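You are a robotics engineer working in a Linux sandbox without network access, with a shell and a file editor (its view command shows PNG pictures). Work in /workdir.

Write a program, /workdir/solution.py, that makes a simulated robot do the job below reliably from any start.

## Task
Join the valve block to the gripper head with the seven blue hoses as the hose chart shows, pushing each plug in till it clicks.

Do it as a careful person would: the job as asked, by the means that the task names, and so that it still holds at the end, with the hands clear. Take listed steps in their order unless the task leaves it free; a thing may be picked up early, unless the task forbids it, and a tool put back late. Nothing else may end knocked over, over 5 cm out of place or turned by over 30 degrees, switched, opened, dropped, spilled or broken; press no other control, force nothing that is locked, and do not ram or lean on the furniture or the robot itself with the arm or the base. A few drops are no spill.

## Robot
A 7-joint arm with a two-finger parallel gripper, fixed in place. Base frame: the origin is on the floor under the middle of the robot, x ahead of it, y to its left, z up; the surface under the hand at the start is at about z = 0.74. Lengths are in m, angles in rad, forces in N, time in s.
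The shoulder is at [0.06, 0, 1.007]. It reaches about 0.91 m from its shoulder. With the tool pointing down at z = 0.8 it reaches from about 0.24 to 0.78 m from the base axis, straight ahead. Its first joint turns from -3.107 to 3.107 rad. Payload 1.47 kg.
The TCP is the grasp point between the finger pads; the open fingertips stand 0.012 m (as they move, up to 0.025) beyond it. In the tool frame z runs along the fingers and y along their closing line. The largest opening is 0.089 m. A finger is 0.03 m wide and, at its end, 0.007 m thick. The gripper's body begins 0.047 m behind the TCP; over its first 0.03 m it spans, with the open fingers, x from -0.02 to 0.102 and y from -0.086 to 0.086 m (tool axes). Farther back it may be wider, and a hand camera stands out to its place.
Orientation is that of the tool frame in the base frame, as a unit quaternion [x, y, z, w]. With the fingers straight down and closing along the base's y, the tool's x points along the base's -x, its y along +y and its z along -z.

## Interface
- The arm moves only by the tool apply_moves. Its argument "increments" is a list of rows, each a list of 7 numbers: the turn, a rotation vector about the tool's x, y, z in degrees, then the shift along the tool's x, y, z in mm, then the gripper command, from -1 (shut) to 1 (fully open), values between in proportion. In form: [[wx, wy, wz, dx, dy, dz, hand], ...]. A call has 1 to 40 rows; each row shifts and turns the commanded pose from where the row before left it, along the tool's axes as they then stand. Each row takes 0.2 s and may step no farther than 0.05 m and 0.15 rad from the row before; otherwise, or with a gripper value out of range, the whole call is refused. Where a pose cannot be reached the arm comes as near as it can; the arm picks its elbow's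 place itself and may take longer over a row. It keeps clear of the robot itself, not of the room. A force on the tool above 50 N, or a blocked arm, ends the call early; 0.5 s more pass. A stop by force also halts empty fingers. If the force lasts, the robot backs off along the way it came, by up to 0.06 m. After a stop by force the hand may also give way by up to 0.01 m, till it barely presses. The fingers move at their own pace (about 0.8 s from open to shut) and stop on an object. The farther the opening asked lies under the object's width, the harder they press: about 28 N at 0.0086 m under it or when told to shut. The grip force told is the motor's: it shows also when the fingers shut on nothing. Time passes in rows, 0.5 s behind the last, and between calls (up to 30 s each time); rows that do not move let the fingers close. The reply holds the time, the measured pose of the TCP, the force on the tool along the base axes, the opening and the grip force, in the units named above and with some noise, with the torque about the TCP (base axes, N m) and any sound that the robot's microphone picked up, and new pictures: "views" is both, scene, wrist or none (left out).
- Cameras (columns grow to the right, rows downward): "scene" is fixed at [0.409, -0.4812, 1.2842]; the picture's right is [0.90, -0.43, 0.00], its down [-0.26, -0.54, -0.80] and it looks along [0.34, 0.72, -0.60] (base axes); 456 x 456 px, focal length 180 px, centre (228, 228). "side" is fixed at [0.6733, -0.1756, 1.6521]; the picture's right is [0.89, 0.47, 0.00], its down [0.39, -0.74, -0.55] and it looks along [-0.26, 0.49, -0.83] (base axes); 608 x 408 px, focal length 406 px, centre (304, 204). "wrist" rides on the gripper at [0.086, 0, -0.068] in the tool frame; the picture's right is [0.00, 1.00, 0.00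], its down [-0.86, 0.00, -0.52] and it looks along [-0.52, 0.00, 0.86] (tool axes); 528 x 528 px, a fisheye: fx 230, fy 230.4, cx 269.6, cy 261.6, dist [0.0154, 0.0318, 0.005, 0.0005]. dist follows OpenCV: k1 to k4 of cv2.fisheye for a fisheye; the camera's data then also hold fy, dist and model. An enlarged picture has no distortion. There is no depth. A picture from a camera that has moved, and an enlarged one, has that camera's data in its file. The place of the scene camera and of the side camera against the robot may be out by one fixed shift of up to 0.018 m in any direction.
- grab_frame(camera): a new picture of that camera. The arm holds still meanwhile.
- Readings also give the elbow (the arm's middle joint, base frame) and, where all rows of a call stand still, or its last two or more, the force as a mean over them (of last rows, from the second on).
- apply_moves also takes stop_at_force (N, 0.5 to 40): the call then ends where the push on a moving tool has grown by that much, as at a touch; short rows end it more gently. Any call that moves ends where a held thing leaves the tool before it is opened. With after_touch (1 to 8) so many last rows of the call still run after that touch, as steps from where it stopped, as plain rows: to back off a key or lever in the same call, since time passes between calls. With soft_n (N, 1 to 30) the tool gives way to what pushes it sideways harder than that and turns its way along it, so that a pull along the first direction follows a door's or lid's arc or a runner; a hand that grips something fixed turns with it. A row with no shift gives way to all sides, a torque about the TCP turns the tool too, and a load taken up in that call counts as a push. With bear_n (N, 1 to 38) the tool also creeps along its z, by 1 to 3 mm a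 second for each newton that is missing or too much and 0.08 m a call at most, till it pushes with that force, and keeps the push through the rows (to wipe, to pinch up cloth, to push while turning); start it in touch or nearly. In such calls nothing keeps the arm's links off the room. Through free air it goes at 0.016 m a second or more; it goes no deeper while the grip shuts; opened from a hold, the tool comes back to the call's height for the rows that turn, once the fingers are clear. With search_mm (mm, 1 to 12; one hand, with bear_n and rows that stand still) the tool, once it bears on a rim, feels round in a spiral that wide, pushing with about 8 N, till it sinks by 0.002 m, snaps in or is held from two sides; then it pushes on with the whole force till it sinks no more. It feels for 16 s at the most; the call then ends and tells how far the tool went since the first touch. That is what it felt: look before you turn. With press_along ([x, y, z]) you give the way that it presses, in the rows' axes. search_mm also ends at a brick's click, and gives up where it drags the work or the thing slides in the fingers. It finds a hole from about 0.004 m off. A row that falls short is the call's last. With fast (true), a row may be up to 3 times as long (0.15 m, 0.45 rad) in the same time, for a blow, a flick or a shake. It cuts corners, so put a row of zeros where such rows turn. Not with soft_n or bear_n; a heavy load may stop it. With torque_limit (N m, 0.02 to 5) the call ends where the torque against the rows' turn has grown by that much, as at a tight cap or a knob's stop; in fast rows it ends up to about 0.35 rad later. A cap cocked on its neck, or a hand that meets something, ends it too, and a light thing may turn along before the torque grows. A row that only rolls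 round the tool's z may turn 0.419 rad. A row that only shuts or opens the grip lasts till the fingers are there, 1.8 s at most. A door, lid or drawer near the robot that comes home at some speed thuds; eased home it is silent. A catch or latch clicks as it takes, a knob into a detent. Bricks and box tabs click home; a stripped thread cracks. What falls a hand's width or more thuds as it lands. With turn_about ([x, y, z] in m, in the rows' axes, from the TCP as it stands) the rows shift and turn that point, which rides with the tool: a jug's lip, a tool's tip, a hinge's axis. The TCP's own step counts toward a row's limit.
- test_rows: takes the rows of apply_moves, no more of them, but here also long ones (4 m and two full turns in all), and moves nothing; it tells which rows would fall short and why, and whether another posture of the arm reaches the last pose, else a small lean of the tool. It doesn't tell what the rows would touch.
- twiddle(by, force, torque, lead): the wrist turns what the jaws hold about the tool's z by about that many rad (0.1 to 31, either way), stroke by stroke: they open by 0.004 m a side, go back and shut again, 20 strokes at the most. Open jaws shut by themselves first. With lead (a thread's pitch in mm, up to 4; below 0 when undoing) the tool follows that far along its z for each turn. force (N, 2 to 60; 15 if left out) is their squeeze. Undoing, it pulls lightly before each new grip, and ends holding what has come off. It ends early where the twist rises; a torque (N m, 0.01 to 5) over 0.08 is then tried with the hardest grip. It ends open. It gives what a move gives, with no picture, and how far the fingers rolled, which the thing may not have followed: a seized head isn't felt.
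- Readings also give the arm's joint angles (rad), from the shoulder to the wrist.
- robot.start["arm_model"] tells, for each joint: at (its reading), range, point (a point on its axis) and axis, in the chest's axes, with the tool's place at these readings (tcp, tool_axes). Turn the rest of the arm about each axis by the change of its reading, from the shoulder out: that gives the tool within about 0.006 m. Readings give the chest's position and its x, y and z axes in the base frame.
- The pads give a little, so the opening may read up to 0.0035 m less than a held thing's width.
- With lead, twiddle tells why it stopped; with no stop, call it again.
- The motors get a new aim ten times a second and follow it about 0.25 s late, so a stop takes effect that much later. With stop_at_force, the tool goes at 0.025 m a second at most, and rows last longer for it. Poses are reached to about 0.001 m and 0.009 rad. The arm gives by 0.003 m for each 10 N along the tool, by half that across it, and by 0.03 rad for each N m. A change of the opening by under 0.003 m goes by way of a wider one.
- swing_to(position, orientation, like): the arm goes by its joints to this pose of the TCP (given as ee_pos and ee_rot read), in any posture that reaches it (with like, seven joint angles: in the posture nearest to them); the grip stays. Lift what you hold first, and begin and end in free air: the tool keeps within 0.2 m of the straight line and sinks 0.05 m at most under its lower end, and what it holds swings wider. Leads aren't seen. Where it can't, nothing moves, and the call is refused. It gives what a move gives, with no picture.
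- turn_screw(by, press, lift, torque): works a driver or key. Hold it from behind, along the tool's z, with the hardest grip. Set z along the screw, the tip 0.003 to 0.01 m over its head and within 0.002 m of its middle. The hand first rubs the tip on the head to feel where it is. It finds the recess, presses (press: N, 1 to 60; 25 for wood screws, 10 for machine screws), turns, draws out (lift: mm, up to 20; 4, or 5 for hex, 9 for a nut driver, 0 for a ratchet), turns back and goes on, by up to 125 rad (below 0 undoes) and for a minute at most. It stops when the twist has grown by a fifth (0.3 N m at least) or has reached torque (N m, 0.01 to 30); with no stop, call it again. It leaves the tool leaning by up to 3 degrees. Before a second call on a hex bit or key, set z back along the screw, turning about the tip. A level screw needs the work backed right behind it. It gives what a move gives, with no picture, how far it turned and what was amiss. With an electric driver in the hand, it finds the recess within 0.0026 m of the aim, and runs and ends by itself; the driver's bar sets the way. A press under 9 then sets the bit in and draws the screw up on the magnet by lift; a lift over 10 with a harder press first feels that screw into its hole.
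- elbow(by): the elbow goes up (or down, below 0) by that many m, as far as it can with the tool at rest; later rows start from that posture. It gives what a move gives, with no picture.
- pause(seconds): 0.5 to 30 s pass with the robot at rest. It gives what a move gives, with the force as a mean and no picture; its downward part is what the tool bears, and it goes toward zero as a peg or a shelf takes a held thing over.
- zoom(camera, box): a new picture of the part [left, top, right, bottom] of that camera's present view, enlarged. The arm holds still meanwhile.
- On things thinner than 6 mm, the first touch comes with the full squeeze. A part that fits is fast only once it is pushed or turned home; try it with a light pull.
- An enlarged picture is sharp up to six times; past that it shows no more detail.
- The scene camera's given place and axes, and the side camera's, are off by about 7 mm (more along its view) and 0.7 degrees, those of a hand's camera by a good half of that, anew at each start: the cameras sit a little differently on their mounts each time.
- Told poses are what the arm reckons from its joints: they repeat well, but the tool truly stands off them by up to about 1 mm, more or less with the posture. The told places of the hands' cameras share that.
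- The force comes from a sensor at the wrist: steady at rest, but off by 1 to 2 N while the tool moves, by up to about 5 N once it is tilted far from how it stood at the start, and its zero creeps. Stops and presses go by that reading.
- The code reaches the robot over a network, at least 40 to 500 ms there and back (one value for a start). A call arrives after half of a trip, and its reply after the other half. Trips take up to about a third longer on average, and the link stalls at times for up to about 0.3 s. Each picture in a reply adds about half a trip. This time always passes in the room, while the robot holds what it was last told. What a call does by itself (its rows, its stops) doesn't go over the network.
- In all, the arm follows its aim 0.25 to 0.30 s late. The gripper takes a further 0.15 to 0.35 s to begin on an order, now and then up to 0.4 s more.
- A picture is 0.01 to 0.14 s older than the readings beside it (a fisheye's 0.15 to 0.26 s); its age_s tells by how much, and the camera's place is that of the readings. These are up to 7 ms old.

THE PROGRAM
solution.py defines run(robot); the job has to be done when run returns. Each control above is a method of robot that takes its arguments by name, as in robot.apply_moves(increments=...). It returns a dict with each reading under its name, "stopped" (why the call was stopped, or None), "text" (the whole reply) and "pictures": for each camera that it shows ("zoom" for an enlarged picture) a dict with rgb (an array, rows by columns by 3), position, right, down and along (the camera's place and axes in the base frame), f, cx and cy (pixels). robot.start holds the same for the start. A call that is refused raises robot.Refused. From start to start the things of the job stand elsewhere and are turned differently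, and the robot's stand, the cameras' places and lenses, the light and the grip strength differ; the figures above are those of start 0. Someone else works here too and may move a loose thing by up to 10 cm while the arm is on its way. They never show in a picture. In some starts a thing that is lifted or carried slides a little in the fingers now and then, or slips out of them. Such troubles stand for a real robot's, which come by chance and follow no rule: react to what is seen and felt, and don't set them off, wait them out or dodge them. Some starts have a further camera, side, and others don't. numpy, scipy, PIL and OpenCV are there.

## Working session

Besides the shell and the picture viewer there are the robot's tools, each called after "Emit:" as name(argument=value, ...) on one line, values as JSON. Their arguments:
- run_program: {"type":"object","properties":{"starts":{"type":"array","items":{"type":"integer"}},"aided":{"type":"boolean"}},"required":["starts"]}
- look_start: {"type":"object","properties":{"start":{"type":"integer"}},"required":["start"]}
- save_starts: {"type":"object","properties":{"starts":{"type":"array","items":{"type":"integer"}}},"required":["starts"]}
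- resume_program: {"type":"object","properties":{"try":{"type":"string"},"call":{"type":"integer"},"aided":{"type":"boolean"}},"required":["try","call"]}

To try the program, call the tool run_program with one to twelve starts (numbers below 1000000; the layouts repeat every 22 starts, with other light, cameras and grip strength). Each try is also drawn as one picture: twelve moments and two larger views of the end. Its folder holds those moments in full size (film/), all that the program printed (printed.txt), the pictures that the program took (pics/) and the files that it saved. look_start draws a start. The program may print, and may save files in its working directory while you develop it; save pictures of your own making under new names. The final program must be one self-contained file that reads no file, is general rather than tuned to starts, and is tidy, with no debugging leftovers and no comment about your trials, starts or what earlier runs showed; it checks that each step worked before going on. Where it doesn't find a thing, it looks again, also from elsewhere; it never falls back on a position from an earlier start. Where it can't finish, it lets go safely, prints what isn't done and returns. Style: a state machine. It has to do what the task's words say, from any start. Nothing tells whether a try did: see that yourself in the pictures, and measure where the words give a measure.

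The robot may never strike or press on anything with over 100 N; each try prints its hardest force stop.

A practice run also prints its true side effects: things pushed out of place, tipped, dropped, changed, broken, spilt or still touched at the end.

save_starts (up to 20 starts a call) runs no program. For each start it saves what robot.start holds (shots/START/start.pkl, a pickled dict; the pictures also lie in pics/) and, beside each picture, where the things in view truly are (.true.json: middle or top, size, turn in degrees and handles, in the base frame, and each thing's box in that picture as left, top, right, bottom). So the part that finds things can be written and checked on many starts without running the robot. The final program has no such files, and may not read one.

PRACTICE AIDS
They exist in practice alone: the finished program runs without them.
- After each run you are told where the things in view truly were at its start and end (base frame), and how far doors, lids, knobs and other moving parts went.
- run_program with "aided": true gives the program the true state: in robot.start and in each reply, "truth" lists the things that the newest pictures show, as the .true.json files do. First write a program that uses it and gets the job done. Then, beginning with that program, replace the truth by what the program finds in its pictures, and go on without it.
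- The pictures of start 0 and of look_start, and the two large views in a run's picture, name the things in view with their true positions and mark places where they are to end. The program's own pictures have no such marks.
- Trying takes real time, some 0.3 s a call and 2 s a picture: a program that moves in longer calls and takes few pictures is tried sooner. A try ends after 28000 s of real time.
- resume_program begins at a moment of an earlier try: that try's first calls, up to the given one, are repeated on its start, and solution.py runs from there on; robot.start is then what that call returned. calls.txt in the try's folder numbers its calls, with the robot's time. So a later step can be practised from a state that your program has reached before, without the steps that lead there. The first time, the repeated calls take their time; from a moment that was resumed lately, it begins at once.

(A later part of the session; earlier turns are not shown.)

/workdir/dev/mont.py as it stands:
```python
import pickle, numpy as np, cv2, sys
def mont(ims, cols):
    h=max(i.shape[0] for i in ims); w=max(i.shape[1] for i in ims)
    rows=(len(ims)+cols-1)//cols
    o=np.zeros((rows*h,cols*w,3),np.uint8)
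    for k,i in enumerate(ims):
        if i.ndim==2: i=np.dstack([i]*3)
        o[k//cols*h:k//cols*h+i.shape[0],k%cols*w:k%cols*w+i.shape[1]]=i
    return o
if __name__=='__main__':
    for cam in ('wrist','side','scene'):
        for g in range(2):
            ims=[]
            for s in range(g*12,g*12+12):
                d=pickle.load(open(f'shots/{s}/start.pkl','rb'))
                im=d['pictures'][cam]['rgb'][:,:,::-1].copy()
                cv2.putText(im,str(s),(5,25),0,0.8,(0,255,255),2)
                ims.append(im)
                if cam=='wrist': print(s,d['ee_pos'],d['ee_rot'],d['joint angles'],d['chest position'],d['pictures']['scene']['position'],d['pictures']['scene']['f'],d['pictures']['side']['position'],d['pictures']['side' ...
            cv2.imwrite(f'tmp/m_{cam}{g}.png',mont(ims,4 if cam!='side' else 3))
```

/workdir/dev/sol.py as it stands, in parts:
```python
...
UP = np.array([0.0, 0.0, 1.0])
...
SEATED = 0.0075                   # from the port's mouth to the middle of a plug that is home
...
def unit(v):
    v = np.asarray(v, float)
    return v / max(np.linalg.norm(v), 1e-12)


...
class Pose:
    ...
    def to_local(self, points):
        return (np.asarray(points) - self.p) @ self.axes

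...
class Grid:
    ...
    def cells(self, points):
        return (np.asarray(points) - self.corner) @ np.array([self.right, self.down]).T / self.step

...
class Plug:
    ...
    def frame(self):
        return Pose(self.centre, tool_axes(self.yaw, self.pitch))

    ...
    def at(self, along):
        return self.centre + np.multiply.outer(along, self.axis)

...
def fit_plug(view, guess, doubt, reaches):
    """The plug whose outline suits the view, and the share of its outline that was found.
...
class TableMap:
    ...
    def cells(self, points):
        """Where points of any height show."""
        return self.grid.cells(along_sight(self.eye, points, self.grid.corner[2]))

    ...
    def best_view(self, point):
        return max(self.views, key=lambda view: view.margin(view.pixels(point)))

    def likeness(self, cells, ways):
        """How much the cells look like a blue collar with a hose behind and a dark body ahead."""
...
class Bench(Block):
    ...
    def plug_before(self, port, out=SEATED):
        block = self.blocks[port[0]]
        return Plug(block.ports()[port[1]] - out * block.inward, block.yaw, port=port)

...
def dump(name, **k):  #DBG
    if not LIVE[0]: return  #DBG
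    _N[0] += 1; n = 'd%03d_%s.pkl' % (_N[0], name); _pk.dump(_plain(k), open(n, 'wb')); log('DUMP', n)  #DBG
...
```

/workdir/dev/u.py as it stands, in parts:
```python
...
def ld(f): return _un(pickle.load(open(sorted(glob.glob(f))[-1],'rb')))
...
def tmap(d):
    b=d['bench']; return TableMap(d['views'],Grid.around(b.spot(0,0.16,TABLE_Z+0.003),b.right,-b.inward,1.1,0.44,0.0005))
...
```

```bash
cd /workdir && cat src/p3_plugs.py src/p4_table.py src/p6_grips.py
```

```text
# --------------------------------------------------------------------------- the plugs

# Each part's outline: (place along the axis, radius).
PLUG_PARTS = {
    "collar": [(PLUG_TAIL, 0.0052), (PLUG_TAIL + 0.0003, 0.00555), (BODY_REAR, 0.00555)],
    "body": [(BODY_REAR, 0.0061), (BODY_REAR + 0.0007, 0.0068),
             (BODY_FRONT - 0.0007, 0.0068), (BODY_FRONT, 0.0061)],
    "nipple": [(BODY_FRONT, 0.0029), (PLUG_TIP - 0.001, 0.0029), (PLUG_TIP, 0.0019)],
}


@dataclass(eq=False)
class Plug:
    centre: np.ndarray
    yaw: float
    pitch: float = 0.0
    port: tuple = None            # where it sits, if it does
    hose: np.ndarray = None       # points along its hose, from the plug on
    mate: "Plug" = field(default=None, repr=False)
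    margins: np.ndarray = None    # how unlikely each plug is as its mate
    hidden: bool = False          # it hangs below the table's edge

    @property
    def frame(self):
        return Pose(self.centre, tool_axes(self.yaw, self.pitch))

    @property
    def axis(self):
        return heading(self.yaw) * np.cos(self.pitch) + UP * np.sin(self.pitch)

    @property
    def sure(self):
        return np.sort(self.margins)[1]

    def at(self, along):
        return self.centre + np.multiply.outer(along, self.axis)

    def box(self, margin):
        half = np.array([PLUG_TIP, PLUG_RADIUS, PLUG_RADIUS]) + margin
        return self.frame.to_room((2 * np.array(list(np.ndindex(2, 2, 2))) - 1) * half)


def plug_outline(view, plug):
    """For each part: the points of its outline that show (plug frame), and their normals."""
    frame, camera = plug.frame, view.pose
    eye = frame.to_local(camera.p)[0]
    turns = np.linspace(0, 2 * np.pi, 40, endpoint=False)
    nearest_first = sorted(PLUG_PARTS, key=lambda part: abs(
        np.clip(eye, PLUG_PARTS[part][0][0], PLUG_PARTS[part][-1][0]) - eye))
    in_front, outline = [], []
    for part in nearest_first:
        rings = np.concatenate([np.c_[np.full(len(turns), x), r * np.cos(turns), r * np.sin(turns)]
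                                for x, r in PLUG_PARTS[part]])
        hull = ConvexHull(view.pixels(frame.to_room(rings)))
        points, normals = [], []
        for (a, b), side in zip(rings[hull.simplices], hull.equations):
            count = int(np.linalg.norm(b - a) / 0.0012) + 1
            points += [a + (b - a) * (k + 0.5) / count for k in range(count)]
            normals += [side[:2]] * count
        points, normals = np.array(points), np.array(normals)
        pixels = view.pixels(frame.to_room(points))
        gap = 0.0006 * view.focal[0] / np.linalg.norm(camera.p - plug.centre)
        shows = view.margin(pixels) > 2
        for sides in in_front:
            shows &= (pixels @ sides[:, :2].T + sides[:, 2]).max(axis=1) > gap
        in_front.append(hull.equations)
        outline.append((part, points[shows], normals[shows]))
    return outline


def plug_edges(view, plug, reach):
    """Looks up to reach (m) across the outline for each part's edge.  Gives the outline's
    points and normals, the pixels of the edges, and their weights."""
    scale = view.focal[0] / view.pose.to_local(plug.centre)[2]
    steps = np.arange(-reach - 0.0006, reach + 0.00061, 0.0001)
    rows = []
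    for part, points, normals in plug_outline(view, plug):
        pixels = view.pixels(plug.frame.to_room(points))
        cuts = pixels[:, None] + normals[:, None] * steps[:, None] * scale
        colour = np.dstack([sample(view.smooth[..., k], cuts) for k in range(3)])
        level = colour[..., 0] - colour[..., 2] if part == "collar" else colour[..., 2]
        rise = 6 * ndimage.gaussian_filter1d(level, 2, order=1, mode="nearest")
        strength = rise / (ndimage.maximum_filter1d(colour[..., 2], 21) + 25)
        if part == "nipple":
            strength = 0.7 * abs(strength)
        best = np.argmax((strength * np.exp(-0.5 * (steps / reach) ** 2))[:, 6:-6], axis=1) + 6
        each = np.arange(len(points))
        rows.append((points, normals / scale, cuts[each, best],
                     np.clip((strength[each, best] - 0.03) / 0.15, 0, 1)))
    return [np.concatenate(column) for column in zip(*rows)]


def fit_plug(view, guess, doubt, reaches):
    """The plug whose outline suits the view, and the share of its outline that was found.
    doubt: how far the guess may be off along, across, in height (m), in yaw and in pitch."""
    def plug_at(x):
        return replace(guess, centre=guess.frame.to_room(x[:3]), yaw=guess.yaw + x[3],
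                       pitch=guess.pitch + x[4])

    def misses(x):
        return ((view.pixels(plug_at(x).frame.to_room(points)) - found) * normals).sum(axis=1)

    x = np.zeros(5)
    for reach in reaches:
        points, normals, found, weights = plug_edges(view, plug_at(x), reach)
        if len(points) < 40:
            return guess, 0.0
        start, miss = x, misses(x)
        slopes = np.column_stack([(misses(x + 1e-5 * e) - miss) / 1e-5 for e in np.eye(5)])
        for _ in range(8):
            left = miss + slopes @ (x - start)
            trust = weights / (1 + (left / (0.3 * reach)) ** 2) / 0.0005 ** 2
            x = np.linalg.solve(slopes.T * trust @ slopes + np.diag(np.asarray(doubt) ** -2.0),
                                slopes.T * trust @ (slopes @ start - miss))
    return plug_at(x), float(np.mean(np.exp(-(misses(x) / 0.0005) ** 2) * (weights > 0.3)))


def locate_plug(view, guesses, doubt):
    """The best fit to a close view, starting from each of the guesses."""
    fits = []
    for guess in guesses:
        rough, _ = fit_plug(view, guess, (*doubt[:2], 0.0005, doubt[3], 0.002), (0.005, 0.003, 0.0015))
        fits.append(fit_plug(view, rough, doubt, (0.0008, 0.0005, 0.0005)))
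    return max(fits, key=lambda fit: fit[1])
# --------------------------------------------------------------------------- the table

def ramp(values, low, high):
    return np.clip((values - low) / (high - low), 0, 1).astype(np.float32)


class TableMap:
    """Pictures taken from one place, laid onto the table."""

    def __init__(self, views, grid):
        self.views, self.grid, self.eye = views, grid, views[0].pose.p
        image, self.seen = mosaic(views, grid)
        colours = image[::4, ::4][self.seen[::4, ::4]]
        light = colours[colours[:, 1] >= np.percentile(colours[:, 1], 50)]
        self.image = blur(image / np.median(light, axis=0), 0.7)
        red, blue = self.image[..., 0], self.image[..., 2]
        self.blue = ramp((blue - red) / (blue + red + 0.15), 0.1, 0.3) * self.seen
        self.dark = ramp(blue, 0.7, 0.45) * (1 - self.blue) * self.seen
        # The table's near edge is the strongest fall of brightness in the near third.
        rows, cols = grid.shape
        levels = np.median(self.image[:, cols // 5:-cols // 5, 1], axis=1)
        shown = np.median(self.seen[:, cols // 5:-cols // 5], axis=1) > 0.5
        falls = ((levels[:-8] - levels[8:]) * shown[8:])[2 * rows // 3:]
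        self.edge = grid.points([cols // 2, 2 * rows // 3 + 4 + np.argmax(falls)])

    def beyond_edge(self, point):
        return (point - self.edge) @ self.grid.down > -0.005

    def cells(self, points):
        """Where points of any height show."""
        return self.grid.cells(along_sight(self.eye, points, self.grid.corner[2]))

    def points(self, cells, z):
        return along_sight(self.eye, self.grid.points(cells), z)

    def best_view(self, point):
        return max(self.views, key=lambda view: view.margin(view.pixels(point)))

    def likeness(self, cells, ways):
        """How much the cells look like a blue collar with a hose behind and a dark body ahead."""
        sideways = ways[..., ::-1] * [-1, 1]

        def share(layer, alongs, asides):
            spots = [np.float32(cells + (along * ways + aside * sideways) / self.grid.step)
                     for along in alongs for aside in asides]
            return np.mean([cv2.remap(layer, spot, None, cv2.INTER_LINEAR) for spot in spots], axis=0)

        collar = share(self.blue, (-0.0007, 0.0007), (-0.0044, -0.003, 0.003, 0.0044))
        hose = share(self.blue, (-0.007, -0.011, -0.015), (-0.001, 0.001))
        beside = share(self.blue, (0,), (-0.008, 0.008)) + share(self.blue, (-0.009,), (-0.004, 0.004))
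        body = share(self.dark + 0.3 * self.blue, np.linspace(0.006, 0.022, 5), (-0.0055, 0, 0.0055))
        return (collar + hose + 1.5 * body - 0.3 * beside) / 3.5

    def shows(self, plug):
        """Whether a plug is to be seen just there."""
        collar, tip = self.cells(plug.at(np.array([-0.02, 0.0])) + 0.002 * UP)
        around = np.mgrid[-6:7, -6:7].T
        return self.likeness(collar + around, unit(tip - collar)).max() > 0.7

    def plugs(self):
        """Every plug that shows, as if it lay on the table; the surest first."""
        radius = int(0.005 / self.grid.step)
        near_dark = cv2.dilate(blur(self.dark, 0.5 * radius), np.ones((5 * radius,) * 2)) > 0.5
        cells = 2.0 * np.argwhere(((self.blue > 0.8) & near_dark)[::2, ::2])[:30000, ::-1]
        if not len(cells):
            return []
        ways = np.array([heading(turn)[:2] for turn in np.radians(np.arange(0, 360, 6))])
        likeness = self.likeness(cells[:, None], ways)
        score = likeness.max(axis=1)
        found = []
        self.dbg = []  #DBG
        for _ in range(40):
            best = np.argmax(score)
            if score[best] < 0.65:
                break
            way = ways[np.argmax(likeness[best])] @ [self.grid.right, self.grid.down]
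            collar = self.points(cells[best], TABLE_Z + PLUG_RADIUS + 0.002) - 0.002 * UP
            plug, share = fit_plug(self.best_view(collar), Plug(collar + 0.02 * way, yaw_of(way)),
                                   (0.005, 0.005, 0.0001, 0.3, 0.005), (0.003, 0.0015, 0.001))
            plug.dbg = (round(float(score[best]), 2), round(share, 2)); self.dbg.append(plug)  #DBG
            found.append((score[best] + 0.5 * share, plug))
            score[np.linalg.norm(cells - cells[best], axis=1) < 1.5 * radius] = 0
        plugs = []
        for quality, plug in sorted(found, key=lambda entry: -entry[0]):
            if quality > 0.98 and all(math.dist(plug.at(-0.005), other.at(-0.005)) > 0.01
                                     for other in plugs):
                plugs.append(plug)
        return plugs
# --------------------------------------------------------------------------- planning grips

GRIP_ALONG = -0.0095              # the pads' middle on the plug: they stay clear of the face
# Along the plug: the pads' middle, and from where to where they bear; the radius there; a cost.
GRIP_PARTS = {"body": (GRIP_ALONG, -0.016, 0.004, PLUG_RADIUS, 0.0),
              "front": (0.011, -0.004, 0.005, PLUG_RADIUS, 0.3),
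              "rear": (-0.022, -0.016, -0.007, PLUG_RADIUS, 0.3),
              "nipple": (0.0245, 0.01, 0.02, 0.003, 0.5)}
PLUG_BALLS = [(-0.016, 0.0055), (-0.011, 0.007), (-0.006, 0.007), (0.0, 0.007), (0.01, 0.003),
              (0.0145, 0.003), (0.019, 0.003)]


def wire_box(low, high):
    """Points along the edges of a box."""
    steps = np.linspace(0, 1, 6)
    cube = [p for p in itertools.product(steps, repeat=3) if sum(0 < v < 1 for v in p) <= 1]
    return np.array(low) + np.array(cube) * np.subtract(high, low)


@lru_cache(maxsize=None)
def hand_points(opening):
    """The hand's outer edges in the tool frame."""
    half = opening / 2
    finger = np.vstack([
        wire_box((-FINGER_HALF, half, -0.015), (FINGER_HALF, half + FINGER_THICK, FINGERTIP)),
        wire_box((-0.012, half, -0.02), (0.012, half + 0.013, 0.017)),
        wire_box((-0.014, half, -0.05), (0.014, half + 0.034, -0.022)),
        wire_box((-0.014, half, -0.06), (0.014, half + 0.052, -0.038))])
    return np.vstack([finger, finger * [1, -1, 1],
                      wire_box((-0.022, -0.052, -0.17), (0.024, 0.052, -0.047)),
                      wire_box((0.024, -0.027, -0.11), (0.1, 0.027, -0.062)),
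                      wire_box((-0.055, -0.04, -0.2), (0.0, 0.04, -0.078))])


@dataclass
class Grip:
    pose: Pose
    opening: float
    cost: float
    plug: Plug                    # as it will go along with the hand
    width: float = 0.0            # of what comes between the fingers


class Bench(Block):
    """The two blocks side by side, and the plugs that sit in them.  A port is (block, number)."""

    def __init__(self, valves, head):
        super().__init__((valves.centre + head.centre) / 2, yaw_of(valves.inward + head.inward))
        self.blocks = [valves, head]
        self.filled = set()
        self.edge = None              # how far out from the faces the table ends

    def plug_before(self, port, out=SEATED):
        block = self.blocks[port[0]]
        return Plug(block.ports()[port[1]] - out * block.inward, block.yaw, port=port)

    def right_of(self, port):
        return self.local(self.blocks[port[0]].ports()[port[1]])[0]

    def at_brink(self, plug, margin=0.0):
        """Whether a small push along its hose would send the plug over the table's edge."""
        return max(self.local(plug.at(np.array([0.0, 0.07])))[:, 1] + [0.012, 0]) > self.edge - margin

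    def under_hoses(self, point, ports, margin=0.0):
        """Whether the point lies where the hoses come down from these ports."""
        right, out, _ = self.local(point)
        return out < 0.16 + margin and any(abs(right - self.right_of(port)) < 0.045 + margin
                                           for port in ports)

    def clearance(self, pose, opening):
        """How far the hand stays from the blocks, the seated plugs and the chart."""
        points = pose.to_room(hand_points(opening))
        nearest = np.inf
        for side, block in enumerate(self.blocks):
            boxes = BLOCK_BOXES + HEAD_BOXES * side
            for number in [number for where, number in self.filled if where == side]:
                right = (number - PORTS // 2) * PORT_PITCH
                boxes = boxes + [((right - PLUG_RADIUS, 0, 0), (right + PLUG_RADIUS, 0.04, 0.055))]
            local, boxes = block.local(points)[:, None], np.array(boxes)
            outside = np.maximum(boxes[:, 0] - local, local - boxes[:, 1]).max(axis=2)
            nearest = min(nearest, outside.min())
        return nearest

    def allows(self, pose, opening, margin=0.003):
        return (pose.spare_reach() > 0 and abs(pose.twist()) < MOST_TWIST
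                and self.clearance(pose, opening) > margin)

    def seating(self, port, held, slack=0.0):
        """The hand's pose that seats a plug held so, or None.  With slack, the plug may meet the
        port a little askew and the fingers may come up to the face."""
        seated = self.plug_before(port)
        for pitch, spare, roll in itertools.product(np.unique(slack * np.array([0, 12, 24, 36])), (0.015, 0),
                                                    np.radians([0, 8, -8, 16, -16, 24, -24])):
            plug = replace(seated, pitch=pitch, centre=seated.centre - PLUG_TIP * pitch * UP)
            pose = carrying(held, plug, roll)
            if (pose.spare_reach() > spare - slack
                    and self.allows(pose.moved(-slack * seated.axis), RELEASE_OPENING, 0.001)):
                return pose
        return None


def carrying(held, plug, roll=0.0):
    """The hand's pose that puts a plug there, given the plug's pose in the tool frame."""
    return Pose.placing(held.p, plug.centre, tool_axes(plug.yaw, plug.pitch, roll) @ held.axes.T)


def in_hand(pose, plug):
    """The plug's pose in the tool frame, turned about its own axis to suit the fingers."""
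    axis = plug.axis @ pose.axes
    down = unit(UP - axis * axis[2])
    return Pose(pose.to_local(plug.centre), np.column_stack([axis, np.cross(down, axis), down]))


class Clutter:
    """What else lies on the table while one plug is handled, as balls (x, y, z, radius)."""

    def __init__(self, plugs, handled):
        others = [plug for plug in plugs if plug is not handled]
        lines = [plug.hose[:len(plug.hose) // 2 + 1 if plug.mate else None:2]
                 for plug in others if plug.mate is not handled]
        points = np.vstack(lines + [handled.hose[arc_lengths(handled.hose) > 0.35]])
        self.hoses = np.c_[points, np.full(len(points), HOSE_RADIUS)]
        alongs, radii = np.array(PLUG_BALLS).T
        self.plugs = np.vstack([np.zeros((0, 4))] + [np.c_[plug.at(alongs), radii] for plug in others])

    def shifted(self, shift):
        moved = copy.copy(self)
        moved.hoses, moved.plugs = self.hoses + np.r_[shift, 0], self.plugs + np.r_[shift, 0]
        return moved


def under_fingers(balls, pose, opening):
    """For the balls under or between the fingers: how far the fingertips stay over them, and
    where they lie along and across the pads."""
    radii = balls[:, 3]
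    tops = pose.to_local(balls[:, :3] + np.outer(radii, UP))
    gaps = (FINGERTIP - tops[:, 2]) / pose.axes[2, 2]
    meets = tops + gaps[:, None] * pose.axes[2]
    inside = ((abs(meets[:, 0]) < FINGER_HALF + radii + 0.001)
              & (abs(meets[:, 1]) < opening / 2 + FINGER_THICK + radii + 0.001))
    return gaps[inside], meets[inside, 1]


def hits(balls, pose, opening):
    return (under_fingers(balls, pose, opening)[0] < 0.002).any()


def room(balls, points):
    """How far the points keep from the balls, seen from above."""
    distances, nearest = cKDTree(balls[:, :2]).query(points[..., :2])
    return distances - balls[nearest, 3]


def over_table(pose, opening):
    return pose.to_room(hand_points(opening))[:, 2].min() - TABLE_Z


def plug_grips(bench, clutter, plug, part, tilts, flips=(False,)):
    """The ways to take the plug by that part."""
    grips = []
    middle, first, last, radius, extra = GRIP_PARTS[part]
    if plug.hidden or bench.local(plug.at(first))[1] > bench.edge:
        return grips
    rolls = np.radians([0, 7, -7, 13, -13])
    for tilt, roll, flip, play in itertools.product(tilts, rolls, flips, (0.012, 0.006)):
        opening = round(2 * radius + play, 3)
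        pitch = np.clip(plug.pitch, -0.4, 0.4) * (-1 if flip else 1)
        axes = tool_axes(plug.yaw + np.pi * flip, tilt + pitch, roll)
        pose = Pose.placing([0, 0, FINGERTIP - 0.006], plug.at(middle), axes)
        gaps, asides = under_fingers(clutter.hoses, pose, opening)
        lying = gaps > -0.01
        rise = max(0.0, 0.0013 - over_table(pose, opening), *(0.0004 - gaps[lying]))
        pose = pose.moved(rise * axes[:, 2] / axes[2, 2])
        depths = FINGERTIP - pose.to_local(plug.at(np.linspace(first, last, 11)))[:, 2]
        hold = np.clip(depths / 0.003, 0, 1).mean()
        if (hold > 0.25 and not hits(clutter.plugs, pose, opening)
                and bench.allows(pose, opening) and bench.allows(pose.moved(0.04 * UP), opening)):
            across = (abs(asides[~lying]) < opening / 2).any()
            cost = (extra + 2 * (1 - hold) + abs(tilt) + 2 * abs(roll) + 0.2 * flip + 0.1 * (play < 0.01)
                    + 0.3 * lying.any() + 1.2 * (~lying).any() + 2.5 * across
                    + 0.5 * (pose.spare_reach() < 0.01))
            grips.append(Grip(pose, opening, cost, plug, 2 * radius))
    return grips


def seating_grips(bench, clutter, plug, port):
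    """The ways to take the plug so that it can then be pushed into the port."""
    def held(tilt):
        pose = Pose.placing([0, 0, FINGERTIP - 0.004], plug.at(GRIP_ALONG),
                            tool_axes(plug.yaw, tilt + plug.pitch))
        return in_hand(pose, plug)

    tilts = [tilt for tilt in np.radians([4, 8, 12, 16, 20, 25, 30])
             if bench.seating(port, held(tilt))]
    grips = plug_grips(bench, clutter, plug, "body", tilts) if abs(plug.pitch) < 0.4 else []
    # The tilt that the port itself demands is no fault of where the plug lies.
    return [replace(grip, cost=grip.cost - 4 * tilts[0] + 0.25) for grip in grips]


def shifting_grips(bench, clutter, plug):
    """The ways to take the plug only to lay it elsewhere."""
    return [grip for part in GRIP_PARTS for grip in plug_grips(
        bench, clutter, plug, part, np.radians([0, 10, -10, 20, -20]), (False, True))]


def overhang(bench, plug):
    """How much of the plug's hose shows beyond the table's edge, and how much is out of sight."""
    lengths = arc_lengths(plug.hose)
    shown = lengths[np.argmax(bench.local(plug.hose)[:, 1] < bench.edge)]
    return shown, plug.hidden * np.clip(HOSE_LENGTH - lengths[-1], 0, 0.3)


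def hose_grips(bench, clutter, plug):
    """The ways to take the plug's hose where it lies on the table."""
    grips = []
    shown, unseen = overhang(bench, plug)
    for distance in np.arange(shown + 0.021, min(shown + 0.26, arc_lengths(plug.hose)[-1] - 0.02), 0.01):
        near, middle, far = along_line(plug.hose, distance + np.array([-0.012, 0, 0.012]))
        yaw = yaw_of(near - far)
        ahead = at_height(middle + (distance + unseen - PLUG_TAIL) * heading(yaw), TABLE_Z + PLUG_RADIUS)
        for flip, opening in itertools.product((False, True), (0.017, 0.01)):
            pose = Pose.placing([0, 0, FINGERTIP], at_height((near + middle + far) / 3, TABLE_Z),
                                tool_axes(yaw + np.pi * flip))
            if (not hits(clutter.plugs, pose, opening)
                    and bench.allows(pose, opening) and bench.allows(pose.moved(0.04 * UP), opening)):
                cost = (0.6 + 14 * (distance - shown) + 0.2 * flip + 0.3 * (opening < 0.015)
                        + 2.5 * hits(clutter.hoses, pose, opening))
                grips.append(Grip(pose, opening, cost, replace(plug, centre=ahead, yaw=yaw), 2 * HOSE_RADIUS))
    return grips


def rake_pose(bench, point, yaw, lean):
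    """Shut fingers that lean away from the faces, with their lowest edge at the point."""
    axes = tool_axes(yaw, 0, lean * np.sign(np.cross(heading(yaw), bench.inward)[2]))
    return Pose.placing([0, -FINGER_THICK * np.sign(axes[2, 1]), FINGERTIP], point, axes)


def rakes(bench, clutter, plug):
    """The ways to set the shut fingers behind a hose that lies close along a block."""
    grips = []
    for distance in np.arange(0.02, min(0.3, arc_lengths(plug.hose)[-1] - 0.015), 0.01):
        stretch = bench.local(along_line(plug.hose, distance + np.linspace(-0.015, 0.015, 7)))
        right, out = stretch[3, 0], stretch[:, 1].min()
        if out > 0.065:
            break
        for behind, lean, side in itertools.product((0.006, 0.002, -0.003, -0.007),
                                                    np.radians([20, 30, 40]), (-1, 1)):
            yaw = bench.yaw + side * np.pi / 2
            pose = rake_pose(bench, bench.spot(right, out - behind, TABLE_Z), yaw, lean)
            if (bench.allows(pose, 0, 0.002) and bench.allows(pose.moved(0.02 * UP), 0, 0.002)
                    and bench.allows(pose.moved(0.02 * UP - 0.06 * pose.axes[:, 2]), 0)
                    and not hits(clutter.plugs, pose, 0)):
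                cost = (1.2 + 10 * distance + 0.5 * lean + 40 * (0.006 - behind) + 1.2 * (behind < 0)
                        + 0.1 * abs(pose.twist()))
                grips.append(Grip(pose, 0.0, cost, plug))
    return grips


def resting_place(bench, clutter, plug, held, twist, ports, shunned):
    """A place for a plug that is held so: near, free, easy to reach, natural for its hose, and
    not under the hoses of these ports."""
    right, out, _ = bench.local(plug.centre)
    span = min(0.2 + np.linalg.norm(held.p[:2]), 0.42)
    pivot = along_line(plug.hose, span - overhang(bench, plug)[1])
    costs, places = [], []
    for sideways, outward, turn in itertools.product(
            np.arange(-0.3, 0.301, 0.02), np.arange(0.08, bench.edge - 0.04, 0.01), (0.0, 0.35, -0.35)):
        centre = bench.spot(right + sideways, outward, TABLE_Z + PLUG_RADIUS)
        place = replace(plug, centre=centre, yaw=yaw_of(centre - pivot) + turn, pitch=0.0)
        taut = plug.mate and math.dist(centre, plug.mate.at(-0.08)) > (0.43 if plug.mate.port else 0.55)
        if not taut and not bench.at_brink(place, 0.02) and abs(right + sideways) < 0.45:
            places.append(place)
            costs.append(3 * np.hypot(sideways, outward - out) + abs(turn)
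                         + 6 * abs(math.dist(centre, pivot) - span - 0.015)
                         + 2 * bench.under_hoses(centre, ports, 0.02)
                         + sum(math.dist(centre[:2], old[:2]) < 0.03 for old in shunned))
    if not places:
        return None
    lines = np.array([place.at(np.linspace(0.02, -0.14, 17)) for place in places])
    beside_plugs = room(clutter.plugs, lines)
    free = np.minimum(beside_plugs[:, :7], room(clutter.hoses, lines[:, :7])).min(axis=1)
    costs = (costs + 70 * np.clip(0.035 - free, 0, None)
             + 40 * np.clip(0.025 - beside_plugs.min(axis=1), 0, None))
    for place in (places[k] for k in np.argsort(costs)[:600]):
        again = Pose.placing([0, 0, FINGERTIP], place.at(GRIP_ALONG), tool_axes(place.yaw, 0.15))
        pose = carrying(held, place)
        if (again.spare_reach() > 0.025 and abs(again.twist()) < MOST_TWIST - 0.3
                and abs(pose.twist() - twist) < 2.8 and bench.local(pose.p)[1] < bench.edge - 0.02
                and bench.allows(pose, 0.024) and bench.allows(again, 0.026, 0.012)):
            return place
    return None
```

```bash
cd /workdir && ls runs | tail -5; tail -n 75 runs/015*/log.txt | cut -c1-190; ls tmp | head -50
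```

```text
014_start35
014_start36
014_start41
014_start42
015_start24
  250    . 250.1000 [ 0.5645 -0.2888  0.81  ] F [-10.13   7.45  -0.01] w 0.0141 [-0.1  0.6 -0.4  1.8  0.3  0.8  0.1]   
  250 EXP in pos [-2.7 -0.  -0.3] pitch -0.7 F [-12.4   1.9   0. ] M [-0.03  0.13  0.02]  
  252    . 251.4000 [ 0.5664 -0.2908  0.8101] F [-8.45  6.18 -2.24] w 0.0141 [-0.2  0.6 -0.4  1.8  0.3  0.8  0.1]   
  252 EXP in pos [ 0.   0.  -0.4] pitch -0.7 F [-10.3   1.6   2.2] M [-0.02  0.05  0.01]  
  253    . 252.7000 [ 0.5677 -0.2919  0.8099] F [-8.41  5.95 -2.55] w 0.0141 [-0.2  0.6 -0.4  1.8  0.3  0.8  0.1] snap  
  253 EXP in pos [ 1.7 -0.1 -0.2] pitch -0.7 F [-10.1   1.8   2.6] M [-0.05  0.03  0.01] snap 
  253    . 254.0000 [ 0.5676 -0.2919  0.8098] F [-7.19  5.23 -1.88] w 0.0141 [-0.2  0.6 -0.4  1.8  0.3  0.8  0.1]   
  253 EXP relax pos [ 1.7 -0.1 -0.1] pitch -0.5 F [-8.8  1.4  1.9] M [-0.03  0.06  0.  ]  
  253 STATE release
  255    . 256.1000 [ 0.5677 -0.2919  0.8099] F [-0.5   0.39 -0.72] w 0.0207 [-0.2  0.6 -0.4  1.8  0.3  0.8  0.1]   
  255    . 257.2000 [ 0.564  -0.2883  0.8418] F [ 0.5  0.3 -0.3] w 0.0207 [-0.1  0.5 -0.4  1.8  0.3  0.8  0.1]   
  255 STATE look
  256    . 258.1000 [ 0.5639 -0.2882  0.87  ] F [ 0.2  0.5 -0.6] w 0.0207 [-0.1  0.5 -0.4  1.8  0.2  0.9  0.1]   
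  257    . 261.6000 [ 0.278  -0.2407  1.162 ] F [-0.5  0.2 -1.1] w 0.0207 [-0.2 -0.8 -0.4  2.1 -0.3  1.5  0.3]   
  258    . 264.0000 [ 0.2769 -0.241   1.1616] F [-0.7  0.  -0.9] w 0.0207 [-0.8 -0.7  0.   2.2  0.   1.4 -0.1]   
  258    . 264.9000 [ 0.2769 -0.241   1.1615] F [-0.73  0.2  -1.12] w 0.0207 [-0.8 -0.7  0.   2.2  0.   1.4 -0.1]   
  258 CHECKPOINT t 264.9000
  258 DUMP d018_state.pkl
  265 DUMP d019_over.pkl
  266 plugs 4 10 [(0.96, 0.76), (0.92, 0.61)]
  266   HOSE 4 (0.298 0.022  -80) len 0.503 cost 0.6 sure 9.2 alone 8.9
  266   HOSE 5 (0.292 0.265  -94) len 0.516 cost 0.6 sure 28.2 alone 22.2
  266   HOSE 6 (0.312 0.127  -95) len 0.507 cost 0.2 sure 21.2 alone 15.2
  266   HOSE 7 (0.350 0.181  -89) len 0.506 cost 0.0 sure 23.9 alone 17.9
  266   HOSE (-0.358 0.274   97) (0.185 0.213  -81) len 0.507 cost 0.3 sure 15.4 alone 9.4
  266   HOSE (-0.328 0.172   93) (0.218 0.146  -87) len 0.507 cost 0.2 sure 24.5 alone 18.5
  266   HOSE (-0.374 0.013   88) (0.071 0.218 -157) len 0.508 cost 0.0 sure 25.3 alone 19.3
  266 STATE choose
  266 WANT 3 [-0.3278  0.1723  0.007 ] 24.5077
  266 STATE take
  268    . 271.5000 [ 0.5628 -0.0791  0.8707] F [0. 0. 1.] w 0.0355 [-0.3  0.2  0.2  2.1  0.   0.8 -1. ]   
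  269    . 273.0000 [ 0.5619 -0.0778  0.8121] F [ 0.14  0.43 -0.35] w 0.0355 [-0.3  0.3  0.2  2.1  0.   0.7 -1. ]   
  270 hover fit 0.8689 [-0.0006 -0.0011 -0.0022] [-0.0226 -0.9779]
  270 DUMP d020_hover.pkl
  270 grip 0.0406 0.0260 [3.8387 0.    ] 0.0013
  270    . 274.7000 [ 0.562  -0.0778  0.8123] F [-0.06  0.53 -0.04] w 0.0255 [-0.3  0.3  0.2  2.1  0.   0.7 -1. ]   
  271    . 275.6000 [ 0.5634 -0.0793  0.7857] F [-0.2  0.5  0.2] w 0.0255 [-0.3  0.4  0.1  2.1 -0.   0.6 -1. ]   
  271    . 277.0000 [ 0.5625 -0.0789  0.767 ] F [-0.5  0.5  0.4] w 0.0255 [-0.3  0.4  0.1  2.1  0.   0.6 -1. ]   
  272    . 278.3000 [ 0.5625 -0.0789  0.7668] F [-0.1   0.36  0.09] w 0.0141 [-0.3  0.4  0.1  2.1  0.   0.6 -1. ]   
  272 STATE carry
  274    . 279.4000 [ 0.552  -0.09    0.7763] F [ 0.1  0.2 -0.2] w 0.0141 [-0.3  0.4  0.1  2.2  0.   0.6 -1. ]   
  280    . 283.6000 [ 0.5482 -0.2142  0.8081] F [-0.2  0.6 -0.3] w 0.0141 [-0.3  0.4 -0.1  2.1  0.   0.6  0.4]   
  280 STATE _exp
  281 in hand 0.8525 0.0141 [-0.0012  0.0003  0.0012] [0.3366 0.0176]
  281 DUMP d021_hand.pkl
  281 EXP ====== 0 0.0025 0
  283    . 285.1000 [ 0.5716 -0.2438  0.8077] F [ 0.   0.1 -0.4] w 0.0141 [-0.3  0.5 -0.1  1.9  0.   0.7  0.3]   
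  284    . 286.4000 [ 0.5809 -0.2526  0.8083] F [ 0.05  0.33 -0.63] w 0.0141 [-0.3  0.5 -0.1  1.8  0.   0.7  0.3]   
  284 EXP start pos [-16.9   2.7  -0.6] pitch 0.1 F [-0.2 -0.3  0.6] M [-0.05  0.08  0.01]  
  285    . 287.7000 [ 0.5817 -0.2539  0.8083] F [-0.22  0.1  -0.47] w 0.0141 [-0.3  0.5 -0.1  1.8  0.   0.7  0.3]   
  285 EXP in pos [-15.5   3.   -0.5] pitch -0.1 F [-0.2  0.1  0.5] M [ 0.03  0.06 -0.  ]  
  287    . 288.9000 [ 0.5839 -0.255   0.8081] F [-0.13  0.46 -0.33] w 0.0141 [-0.3  0.5 -0.1  1.8  0.   0.7  0.3]   
  287 EXP in pos [-13.1   2.2  -0.3] pitch -0.1 F [-0.4 -0.2  0.3] M [-0.03  0.03 -0.  ]  
  288    . 290.2000 [ 0.5844 -0.2553  0.8079] F [-0.41  2.49 -0.58] w 0.0141 [-0.3  0.5 -0.1  1.8  0.   0.7  0.3]   
  288 EXP in pos [-12.6   2.1  -0.1] pitch -0.2 F [-2.1 -1.5  0.6] M [-0.06  0.04 -0.  ]  
  289    . 291.5000 [ 0.5868 -0.2552  0.8076] F [ 0.26  4.08 -0.16] w 0.0141 [-0.4  0.5 -0.1  1.8  0.   0.7  0.3]   
  289 EXP in pos [-11.    0.2   0.2] pitch -0.1 F [-2.7 -3.1  0.2] M [-0.02  0.03 -0.02]  
  291    . 292.8000 [ 0.5876 -0.2561  0.8079] F [ 0.06  4.32 -1.26] w 0.0141 [-0.4  0.5 -0.1  1.8  0.1  0.7  0.3]   
  291 EXP in pos [-9.8  0.3 -0.1] pitch -0.2 F [-3.  -3.1  1.3] M [-0.03  0.08 -0.01]  
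  292    . 294.1000 [ 0.5894 -0.2573  0.8077] F [-0.32  4.47 -1.4 ] w 0.0141 [-0.4  0.5 -0.1  1.8  0.1  0.7  0.3]   
  292 EXP in pos [-7.7 -0.1  0.1] pitch -0.2 F [-3.4 -2.9  1.4] M [-0.04  0.03 -0.02]  
  294    . 295.4000 [ 0.5903 -0.2587  0.8077] F [-0.53  4.49 -1.36] w 0.0141 [-0.4  0.6 -0.1  1.8  0.1  0.7  0.3]   
  294 EXP in pos [-6.1  0.2  0.1] pitch -0.2 F [-3.6 -2.8  1.4] M [-0.    0.06 -0.02]  
  294    . 296.7000 [ 0.5909 -0.2592  0.8076] F [-1.28  5.41 -0.89] w 0.0141 [-0.4  0.6 -0.1  1.8  0.1  0.8  0.3]   
  294 EXP in pos [-5.3  0.1  0.2] pitch -0.4 F [-4.7 -2.9  0.9] M [ 0.03  0.05 -0.01]  
  295    . 298.0000 [ 0.5914 -0.2597  0.8077] F [-3.12  6.78  0.31] w 0.0141 [-0.4  0.6 -0.1  1.8  0.1  0.8  0.3]   
  295 EXP in pos [-4.7  0.2  0.1] pitch -0.4 F [-7.  -2.6 -0.3] M [-0.02  0.07 -0.01]  
  296    . 299.3000 [ 0.5922 -0.2603  0.8079] F [-5.25  8.66  1.63] w 0.0141 [-0.4  0.6 -0.1  1.8  0.1  0.8  0.3]   
  296 EXP in pos [-3.7  0.  -0.1] pitch -0.5 F [-9.8 -2.4 -1.6] M [-0.02  0.07 -0.02]  
  297    . 300.6000 [ 0.5926 -0.2608  0.808 ] F [-7.59  9.71  2.72] w 0.0141 [-0.4  0.6 -0.1  1.8  0.1  0.8  0.3]   
  297 EXP in pos [-3.1  0.1 -0.1] pitch -0.7 F [-12.2  -1.5  -2.7] M [-0.03  0.1  -0.01]  
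  298    . 301.9000 [ 0.5944 -0.2626  0.8079] F [-6.34  8.72  1.98] w 0.0141 [-0.4  0.6 -0.1  1.7  0.1  0.8  0.3]   
  298 EXP in pos [-0.5  0.1 -0. ] pitch -0.6 F [-10.7  -1.6  -2. ] M [-0.03  0.07 -0.02]  
  299    . 303.1000 [ 0.5957 -0.264   0.8077] F [-6.02  9.    1.74] w 0.0141 [-0.4  0.6 -0.1  1.7  0.1  0.8  0.3] snap  
  299 EXP in pos [1.4 0.1 0.2] pitch -0.6 F [-10.6  -2.1  -1.7] M [-0.06  0.04 -0.01] snap 
a.png
b.png
m_scene0.png
m_scene1.png
m_side0.png
m_side1.png
m_wrist0.png
m_wrist1.png
ov
src_013
src_014
```

```bash
cd /workdir && cat dev/t15.py; python3 dev/t15.py '014*' | tail -40; cat dev/u.py dev/ed.py dev/s.sh dev/build.sh
```

```text
import re,glob,sys,numpy as np
np.set_printoptions(precision=1,suppress=True,linewidth=200)
rows=[]
for f in sorted(glob.glob('/workdir/runs/%s/log.txt'%sys.argv[1])):
    L=open(f).read().splitlines()
    for i,l in enumerate(L):
        if ' pressed ' in l:
            p=L[i-1]; force=float(l.split()[2]); v=np.array(re.search(r'\[(.*)\]',l)[1].split(),float)*1000
            F=np.array(re.search(r'F \[([^]]*)\]',p)[1].split(),float)
            t=float(p.split()[2]); t0=float([q for q in L[:i-1] if '    . ' in q][-1].split()[2])
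            rows.append((f[14:-8],force,'snap' in p,', ' in p.split('] ',3)[-1][:30],v,np.hypot(*F[:2]),F[2],t-t0,p[-60:]))
for name,sel in (('search+snap',lambda r:r[3] and r[2]),('search nosnap',lambda r:r[3] and not r[2]),('push+snap',lambda r:r[1]>0 and not r[3] and r[2]),('push nosnap',lambda r:r[1]>0 and not r[3] and not r[2]),('pull',lambda r:r[1]<0 and not r[2]),('pull+snap',lambda r:r[1]<0 and r[2])):
    R=[r for r in rows if sel(r)]; print(name,len(R))
    if R:
        A=np.array([[*r[4],r[5],r[6],r[7]] for r in R])
        for q in (0,5,50,95,100): print('   ',q,np.percentile(A,q,axis=0))
search+snap 168
    0 [-0.6 -1.1 -1.2  5.8 -0.1  3.4]
    5 [ 0.  -0.7 -0.8  6.2  0.3  3.7]
    50 [ 1.2 -0.1 -0.1  7.   1.6  4.7]
    95 [ 2.   0.9  1.8  8.3  2.2 13. ]
    100 [ 2.3  1.3  3.1 10.   2.7 19.2]
search nosnap 7
    0 [-4.8  0.  -4.2  7.2 -0.1  4.2]
    5 [-4.4  0.  -3.4  7.4 -0.   4.3]
    50 [-0.7  0.2 -1.   8.4  0.8  7. ]
    95 [ 1.9  1.2  0.6  9.9  2.5 18.2]
    100 [ 1.9  1.6  0.8 10.2  2.6 18.4]
push+snap 1
    0 [ 1.9  0.2 -1.1 23.6 10.5  1.8]
    5 [ 1.9  0.2 -1.1 23.6 10.5  1.8]
    50 [ 1.9  0.2 -1.1 23.6 10.5  1.8]
    95 [ 1.9  0.2 -1.1 23.6 10.5  1.8]
    100 [ 1.9  0.2 -1.1 23.6 10.5  1.8]
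push nosnap 12
    0 [-4.6  0.  -1.8 15.2  1.8  1.8]
    5 [-4.5 -0.  -1.8 17.2  2.   1.8]
    50 [ 0.2  0.2 -1.  22.2  9.   1.8]
    95 [ 1.9  1.5  0.7 31.7 13.1  1.9]
    100 [ 1.9  1.5  0.7 31.9 13.5  1.9]
pull 173
    0 [-5.5 -1.  -5.8  1.1 -4.6  1.2]
    5 [-0.2 -0.6 -0.8  4.  -3.3  1.2]
    50 [ 1.1 -0.1  0.   4.9 -2.5  1.3]
    95 [ 1.9  0.9  1.8  5.7 -1.4  1.5]
    100 [2.3 2.7 2.9 6.2 2.9 1.7]
pull+snap 0
import sys,pickle,glob,json,time
sys.path.insert(0,'/workdir/dev')
import sol
from sol import *
from mont import mont
def _un(o):
    if isinstance(o,(list,tuple)): return type(o)(_un(v) for v in o)
    if isinstance(o,dict):
        d={k:_un(v) for k,v in o.items() if k!='__c'}
        if '__c' in o:
            c=getattr(sol,o['__c']); x=c.__new__(c); x.__dict__.update(d); return x
        return d
    return o
def ld(f): return _un(pickle.load(open(sorted(glob.glob(f))[-1],'rb')))
def old(f,mount=None):
    o,r=pickle.load(open(f,'rb')); return View(list(o['pictures'].values())[0],np.zeros(6) if mount is None else mount)
def u8(i):
    i=np.clip(i,0,255).astype(np.uint8)
    return np.ascontiguousarray(i[:,:,::-1]) if i.ndim==3 else np.dstack([i]*3)
def show(ims,cols=1,f='/workdir/tmp/a.png',scale=1):
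    m=mont(ims,cols)
    if scale!=1: m=cv2.resize(m,None,fx=scale,fy=scale,interpolation=cv2.INTER_AREA if scale<1 else cv2.INTER_NEAREST)
    cv2.imwrite(f,m)
def txt(im,s,p=(3,14),c=(0,255,255),k=0.5): cv2.putText(im,str(s),(int(p[0]),int(p[1])),0,k,c,1); return im
def rd(s): return sorted(glob.glob('/workdir/runs/008_start%d'%s)+glob.glob('/workdir/runs/009_start%d'%s)+glob.glob('/workdir/runs/010_start%d'%s))[-1]
def drawfit(view,plug,k=1):
    im=u8(view.rgb)
    if k!=1: im=cv2.resize(im,None,fx=k,fy=k,interpolation=cv2.INTER_CUBIC)
    for part,local,normals in plug_outline(view,plug):
        for p in view.pixels(plug.frame.to_room(local)):
            p=(p+0.5)*k-0.5
            cv2.circle(im,(int(round(p[0])),int(round(p[1]))),1,{'body':(0,0,255),'collar':(0,255,255),'nipple':(0,255,0)}[part],-1)
    return im
def tmap(d):
    b=d['bench']; return TableMap(d['views'],Grid.around(b.spot(0,0.16,TABLE_Z+0.003),b.right,-b.inward,1.1,0.44,0.0005))
def drawmap(m,ps=(),paths=()):
    im=u8(m.image*190)
    cols=[(0,0,255),(0,200,0),(0,200,255),(255,0,255),(255,255,0),(0,120,255),(255,255,255),(0,0,0)]
    for k,p in enumerate(paths):
        if p is not None: cv2.polylines(im,[np.round(p).astype(np.int32)],False,cols[k%8],2)
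    for k,p in enumerate(ps):
        a,b=m.cells(p.at(np.array([-0.0215,0.0215]))).astype(int).tolist()
        cv2.arrowedLine(im,a,b,(0,255,255),2); cv2.putText(im,str(k),(b[0]-10,b[1]-18),0,0.9,(0,0,160),2)
    return im
def overpic(f):
    d=ld(f); m=tmap(d); ps=read_table(m,d['bench'],[])
    return drawmap(m,ps,[m.cells(p.hose) for k,p in enumerate(ps) if p.mate is None or ps.index(p.mate)>k])
def fakejob(d):
    j=Job.__new__(Job); j.bench=Bench(*d['blocks']) if 'blocks' in d else d['bench']; j.chart=[2,0,1,5,3,6,4]; j.table=tmap(d); j.tried=[]; j.looks=1; j.plugs=read_table(j.table,j.bench,[]); return j
def sub(f,a,b):
    f='/workdir/src/'+[n for n in __import__('os').listdir('/workdir/src') if n.startswith(f+'_')][0]
    s=open(f).read(); assert s.count(a)==1,(f,a,s.count(a)); open(f,'w').write(s.replace(a,b))
#!/bin/bash
# compact summary of the irregular events of runs
for d in "$@"; do echo "== $d  $(tail -1 $d/log.txt | cut -c1-40) | $(grep CHECKPOINT $d/log.txt | tail -1)"
awk '/WANT/{w=$3} /STATE (rake|shift_by_hose|shift_by_plug)/{printf "%s:%s ", w, $3} /TROUBLE/{$1="";$2=""; printf "\n  %s:TROUBLE%s\n", w, $0} /fell short|refused/{printf "%s:SHORT ", w} /pressed (26|32)/{printf "%s:P%s ", w,$3}  /plugs [0-9]+ [0-9]+ /{if ($3+$4!=14) printf "[%s+%s] ", $3,$4} END{print ""}' $d/log.txt | sed 's/shift_by_//g'
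grep HOSE $d/log.txt | awk '{s=$(NF-2)+0; if (m==""||s<m) m=s} END{print "  min sure", m}'
done
#!/bin/bash
cd /workdir
python3 - "$1" <<'P'
import sys,glob
fs=sorted(glob.glob('src/p[1-9]*.py'))
s='\n\n'.join(open(f).read() for f in fs)
if sys.argv[1]=='final':
    s=''.join(l for l in s.splitlines(True) if '#DBG' not in l)
    open('solution.py','w').write(s)
else:
    s=s+'\n\n'+open('src/p0_dbg.py').read()
    open('dev/sol.py','w').write(s)
    if sys.argv[1]!='lib': open('solution.py','w').write(s)
compile(s,'solution.py','exec'); print('built',len(s.splitlines()))
P
```

```bash
cd /workdir && cat > dev/t16.py <<'E'
from u import *
from multiprocessing import Pool
def one(f):
    d=ld(f); b=d['bench']; m=tmap(d); out=[]
    for port in itertools.product((0,1),range(7)):
        sh=[]
        for o in (0,.005,.01,.015):
            g=b.plug_before(port,SEATED+o)
            collar, tip = m.cells(g.at(np.array([-0.02, 0.0])) + 0.002 * UP)
            sh.append(m.likeness(collar+np.mgrid[-6:7,-6:7].T, unit(tip-collar)).max())
        k=int(np.argmax(np.array(sh)>0.7)); g=b.plug_before(port,SEATED+.005*k)
        p,s=fit_plug(m.best_view(g.centre),g,(0.004,0.001,0.0001,0.02,0.001),(0.003,0.0015,0.001))
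        out.append((f[14:],port,port in b.filled,np.round(sh,2),np.round(1000*b.plug_before(port).frame.to_local(p.centre),1),round(s,2)))
    return out
fs=[]
for r in sorted(glob.glob('/workdir/runs/014*')):
    a=sorted(glob.glob(r+'/d*_over.pkl')); fs+= a if r.endswith('42') else a[::5]+a[-1:]
R=sum(Pool(4).map(one,fs),[])
pickle.dump(R,open('/workdir/tmp/t16.pkl','wb'))
F=[r for r in R if r[2]]; E=[r for r in R if not r[2]]
print(len(F),len(E))
A=np.array([[r[3][0],*r[4],r[5]] for r in F])
for q in (0,1,5,50,95,99,100): print(q,np.percentile(A,q,axis=0))
for r in sorted(E,key=lambda r:-r[3][:3].max())[:14]: print(*r)
print()
for r in sorted(F,key=lambda r:r[4][0])[:6]: print(*r)
E
nproc; cd dev && time python3 t16.py
```

```text
2
708 650
0 [ 0.78 -0.9  -1.1   0.    0.54]
1 [ 0.9307 -0.193  -0.893   0.      0.55  ]
5 [ 0.99  0.   -0.7   0.    0.57]
50 [ 1.    0.9   0.2  -0.    0.61]
95 [ 1.    2.1   1.8  -0.    0.69]
99 [1.   2.3  2.4  0.   0.76]
100 [1.   2.5  3.   0.   0.77]
014_start42/d042_over.pkl (1, 0) False [1.   1.   0.71 0.6 ] [-2.4 -0.5 -0. ] 0.56
014_start42/d044_over.pkl (1, 0) False [1.   1.   0.69 0.56] [-0.6 -0.6 -0. ] 0.49
014_start42/d046_over.pkl (1, 0) False [1.   0.97 0.65 0.53] [-1.1 -0.4 -0. ] 0.58
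014_start42/d050_over.pkl (1, 0) False [1.   0.99 0.67 0.54] [-1.2 -0.4 -0. ] 0.61
014_start42/d054_over.pkl (1, 0) False [1.   0.93 0.61 0.38] [-0.7 -0.4 -0. ] 0.57
014_start42/d048_over.pkl (1, 0) False [0.95 0.91 0.47 0.38] [-0.7 -0.  -0. ] 0.61
014_start42/d052_over.pkl (1, 0) False [0.95 0.89 0.58 0.36] [-0.2 -0.5 -0. ] 0.5
014_start42/d056_over.pkl (1, 0) False [0.95 0.91 0.45 0.38] [-0.7  0.2 -0. ] 0.6
014_start28/d002_over.pkl (0, 3) False [0.31 0.4  0.44 0.46] [ 1.3 -1.2 -0. ] 0.11
014_start42/d009_over.pkl (0, 0) False [0.3  0.39 0.43 0.42] [1.1 1.1 0. ] 0.11
014_start23/d021_over.pkl (1, 1) False [0.39 0.42 0.29 0.24] [-0.7 -0.6  0. ] 0.19
014_start33/d002_over.pkl (0, 0) False [0.36 0.37 0.42 0.34] [-0.1  0.4  0. ] 0.07
014_start33/d020_over.pkl (0, 0) False [0.36 0.37 0.42 0.35] [-0.2  0.3  0. ] 0.07
014_start35/d002_over.pkl (1, 6) False [0.36 0.42 0.39 0.25] [-1.   0.6 -0. ] 0.11

014_start42/d110_over.pkl (1, 3) True [1.   0.98 0.69 0.59] [-0.9 -0.1 -0. ] 0.55
014_start42/d106_over.pkl (1, 3) True [1.   0.98 0.68 0.61] [-0.8 -0.1 -0. ] 0.56
014_start42/d098_over.pkl (1, 3) True [1.   0.97 0.68 0.6 ] [-0.7 -0.  -0. ] 0.54
014_start42/d102_over.pkl (1, 3) True [1.   0.97 0.68 0.6 ] [-0.7 -0.1 -0. ] 0.56
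014_start42/d042_over.pkl (0, 3) True [1.   0.95 0.66 0.57] [-0.2  0.1 -0. ] 0.61
014_start42/d042_over.pkl (0, 5) True [1.   0.95 0.67 0.57] [-0.2  0.1 -0. ] 0.75
real	2m8.802s
user	2m59.431s
sys	0m7.024s
```

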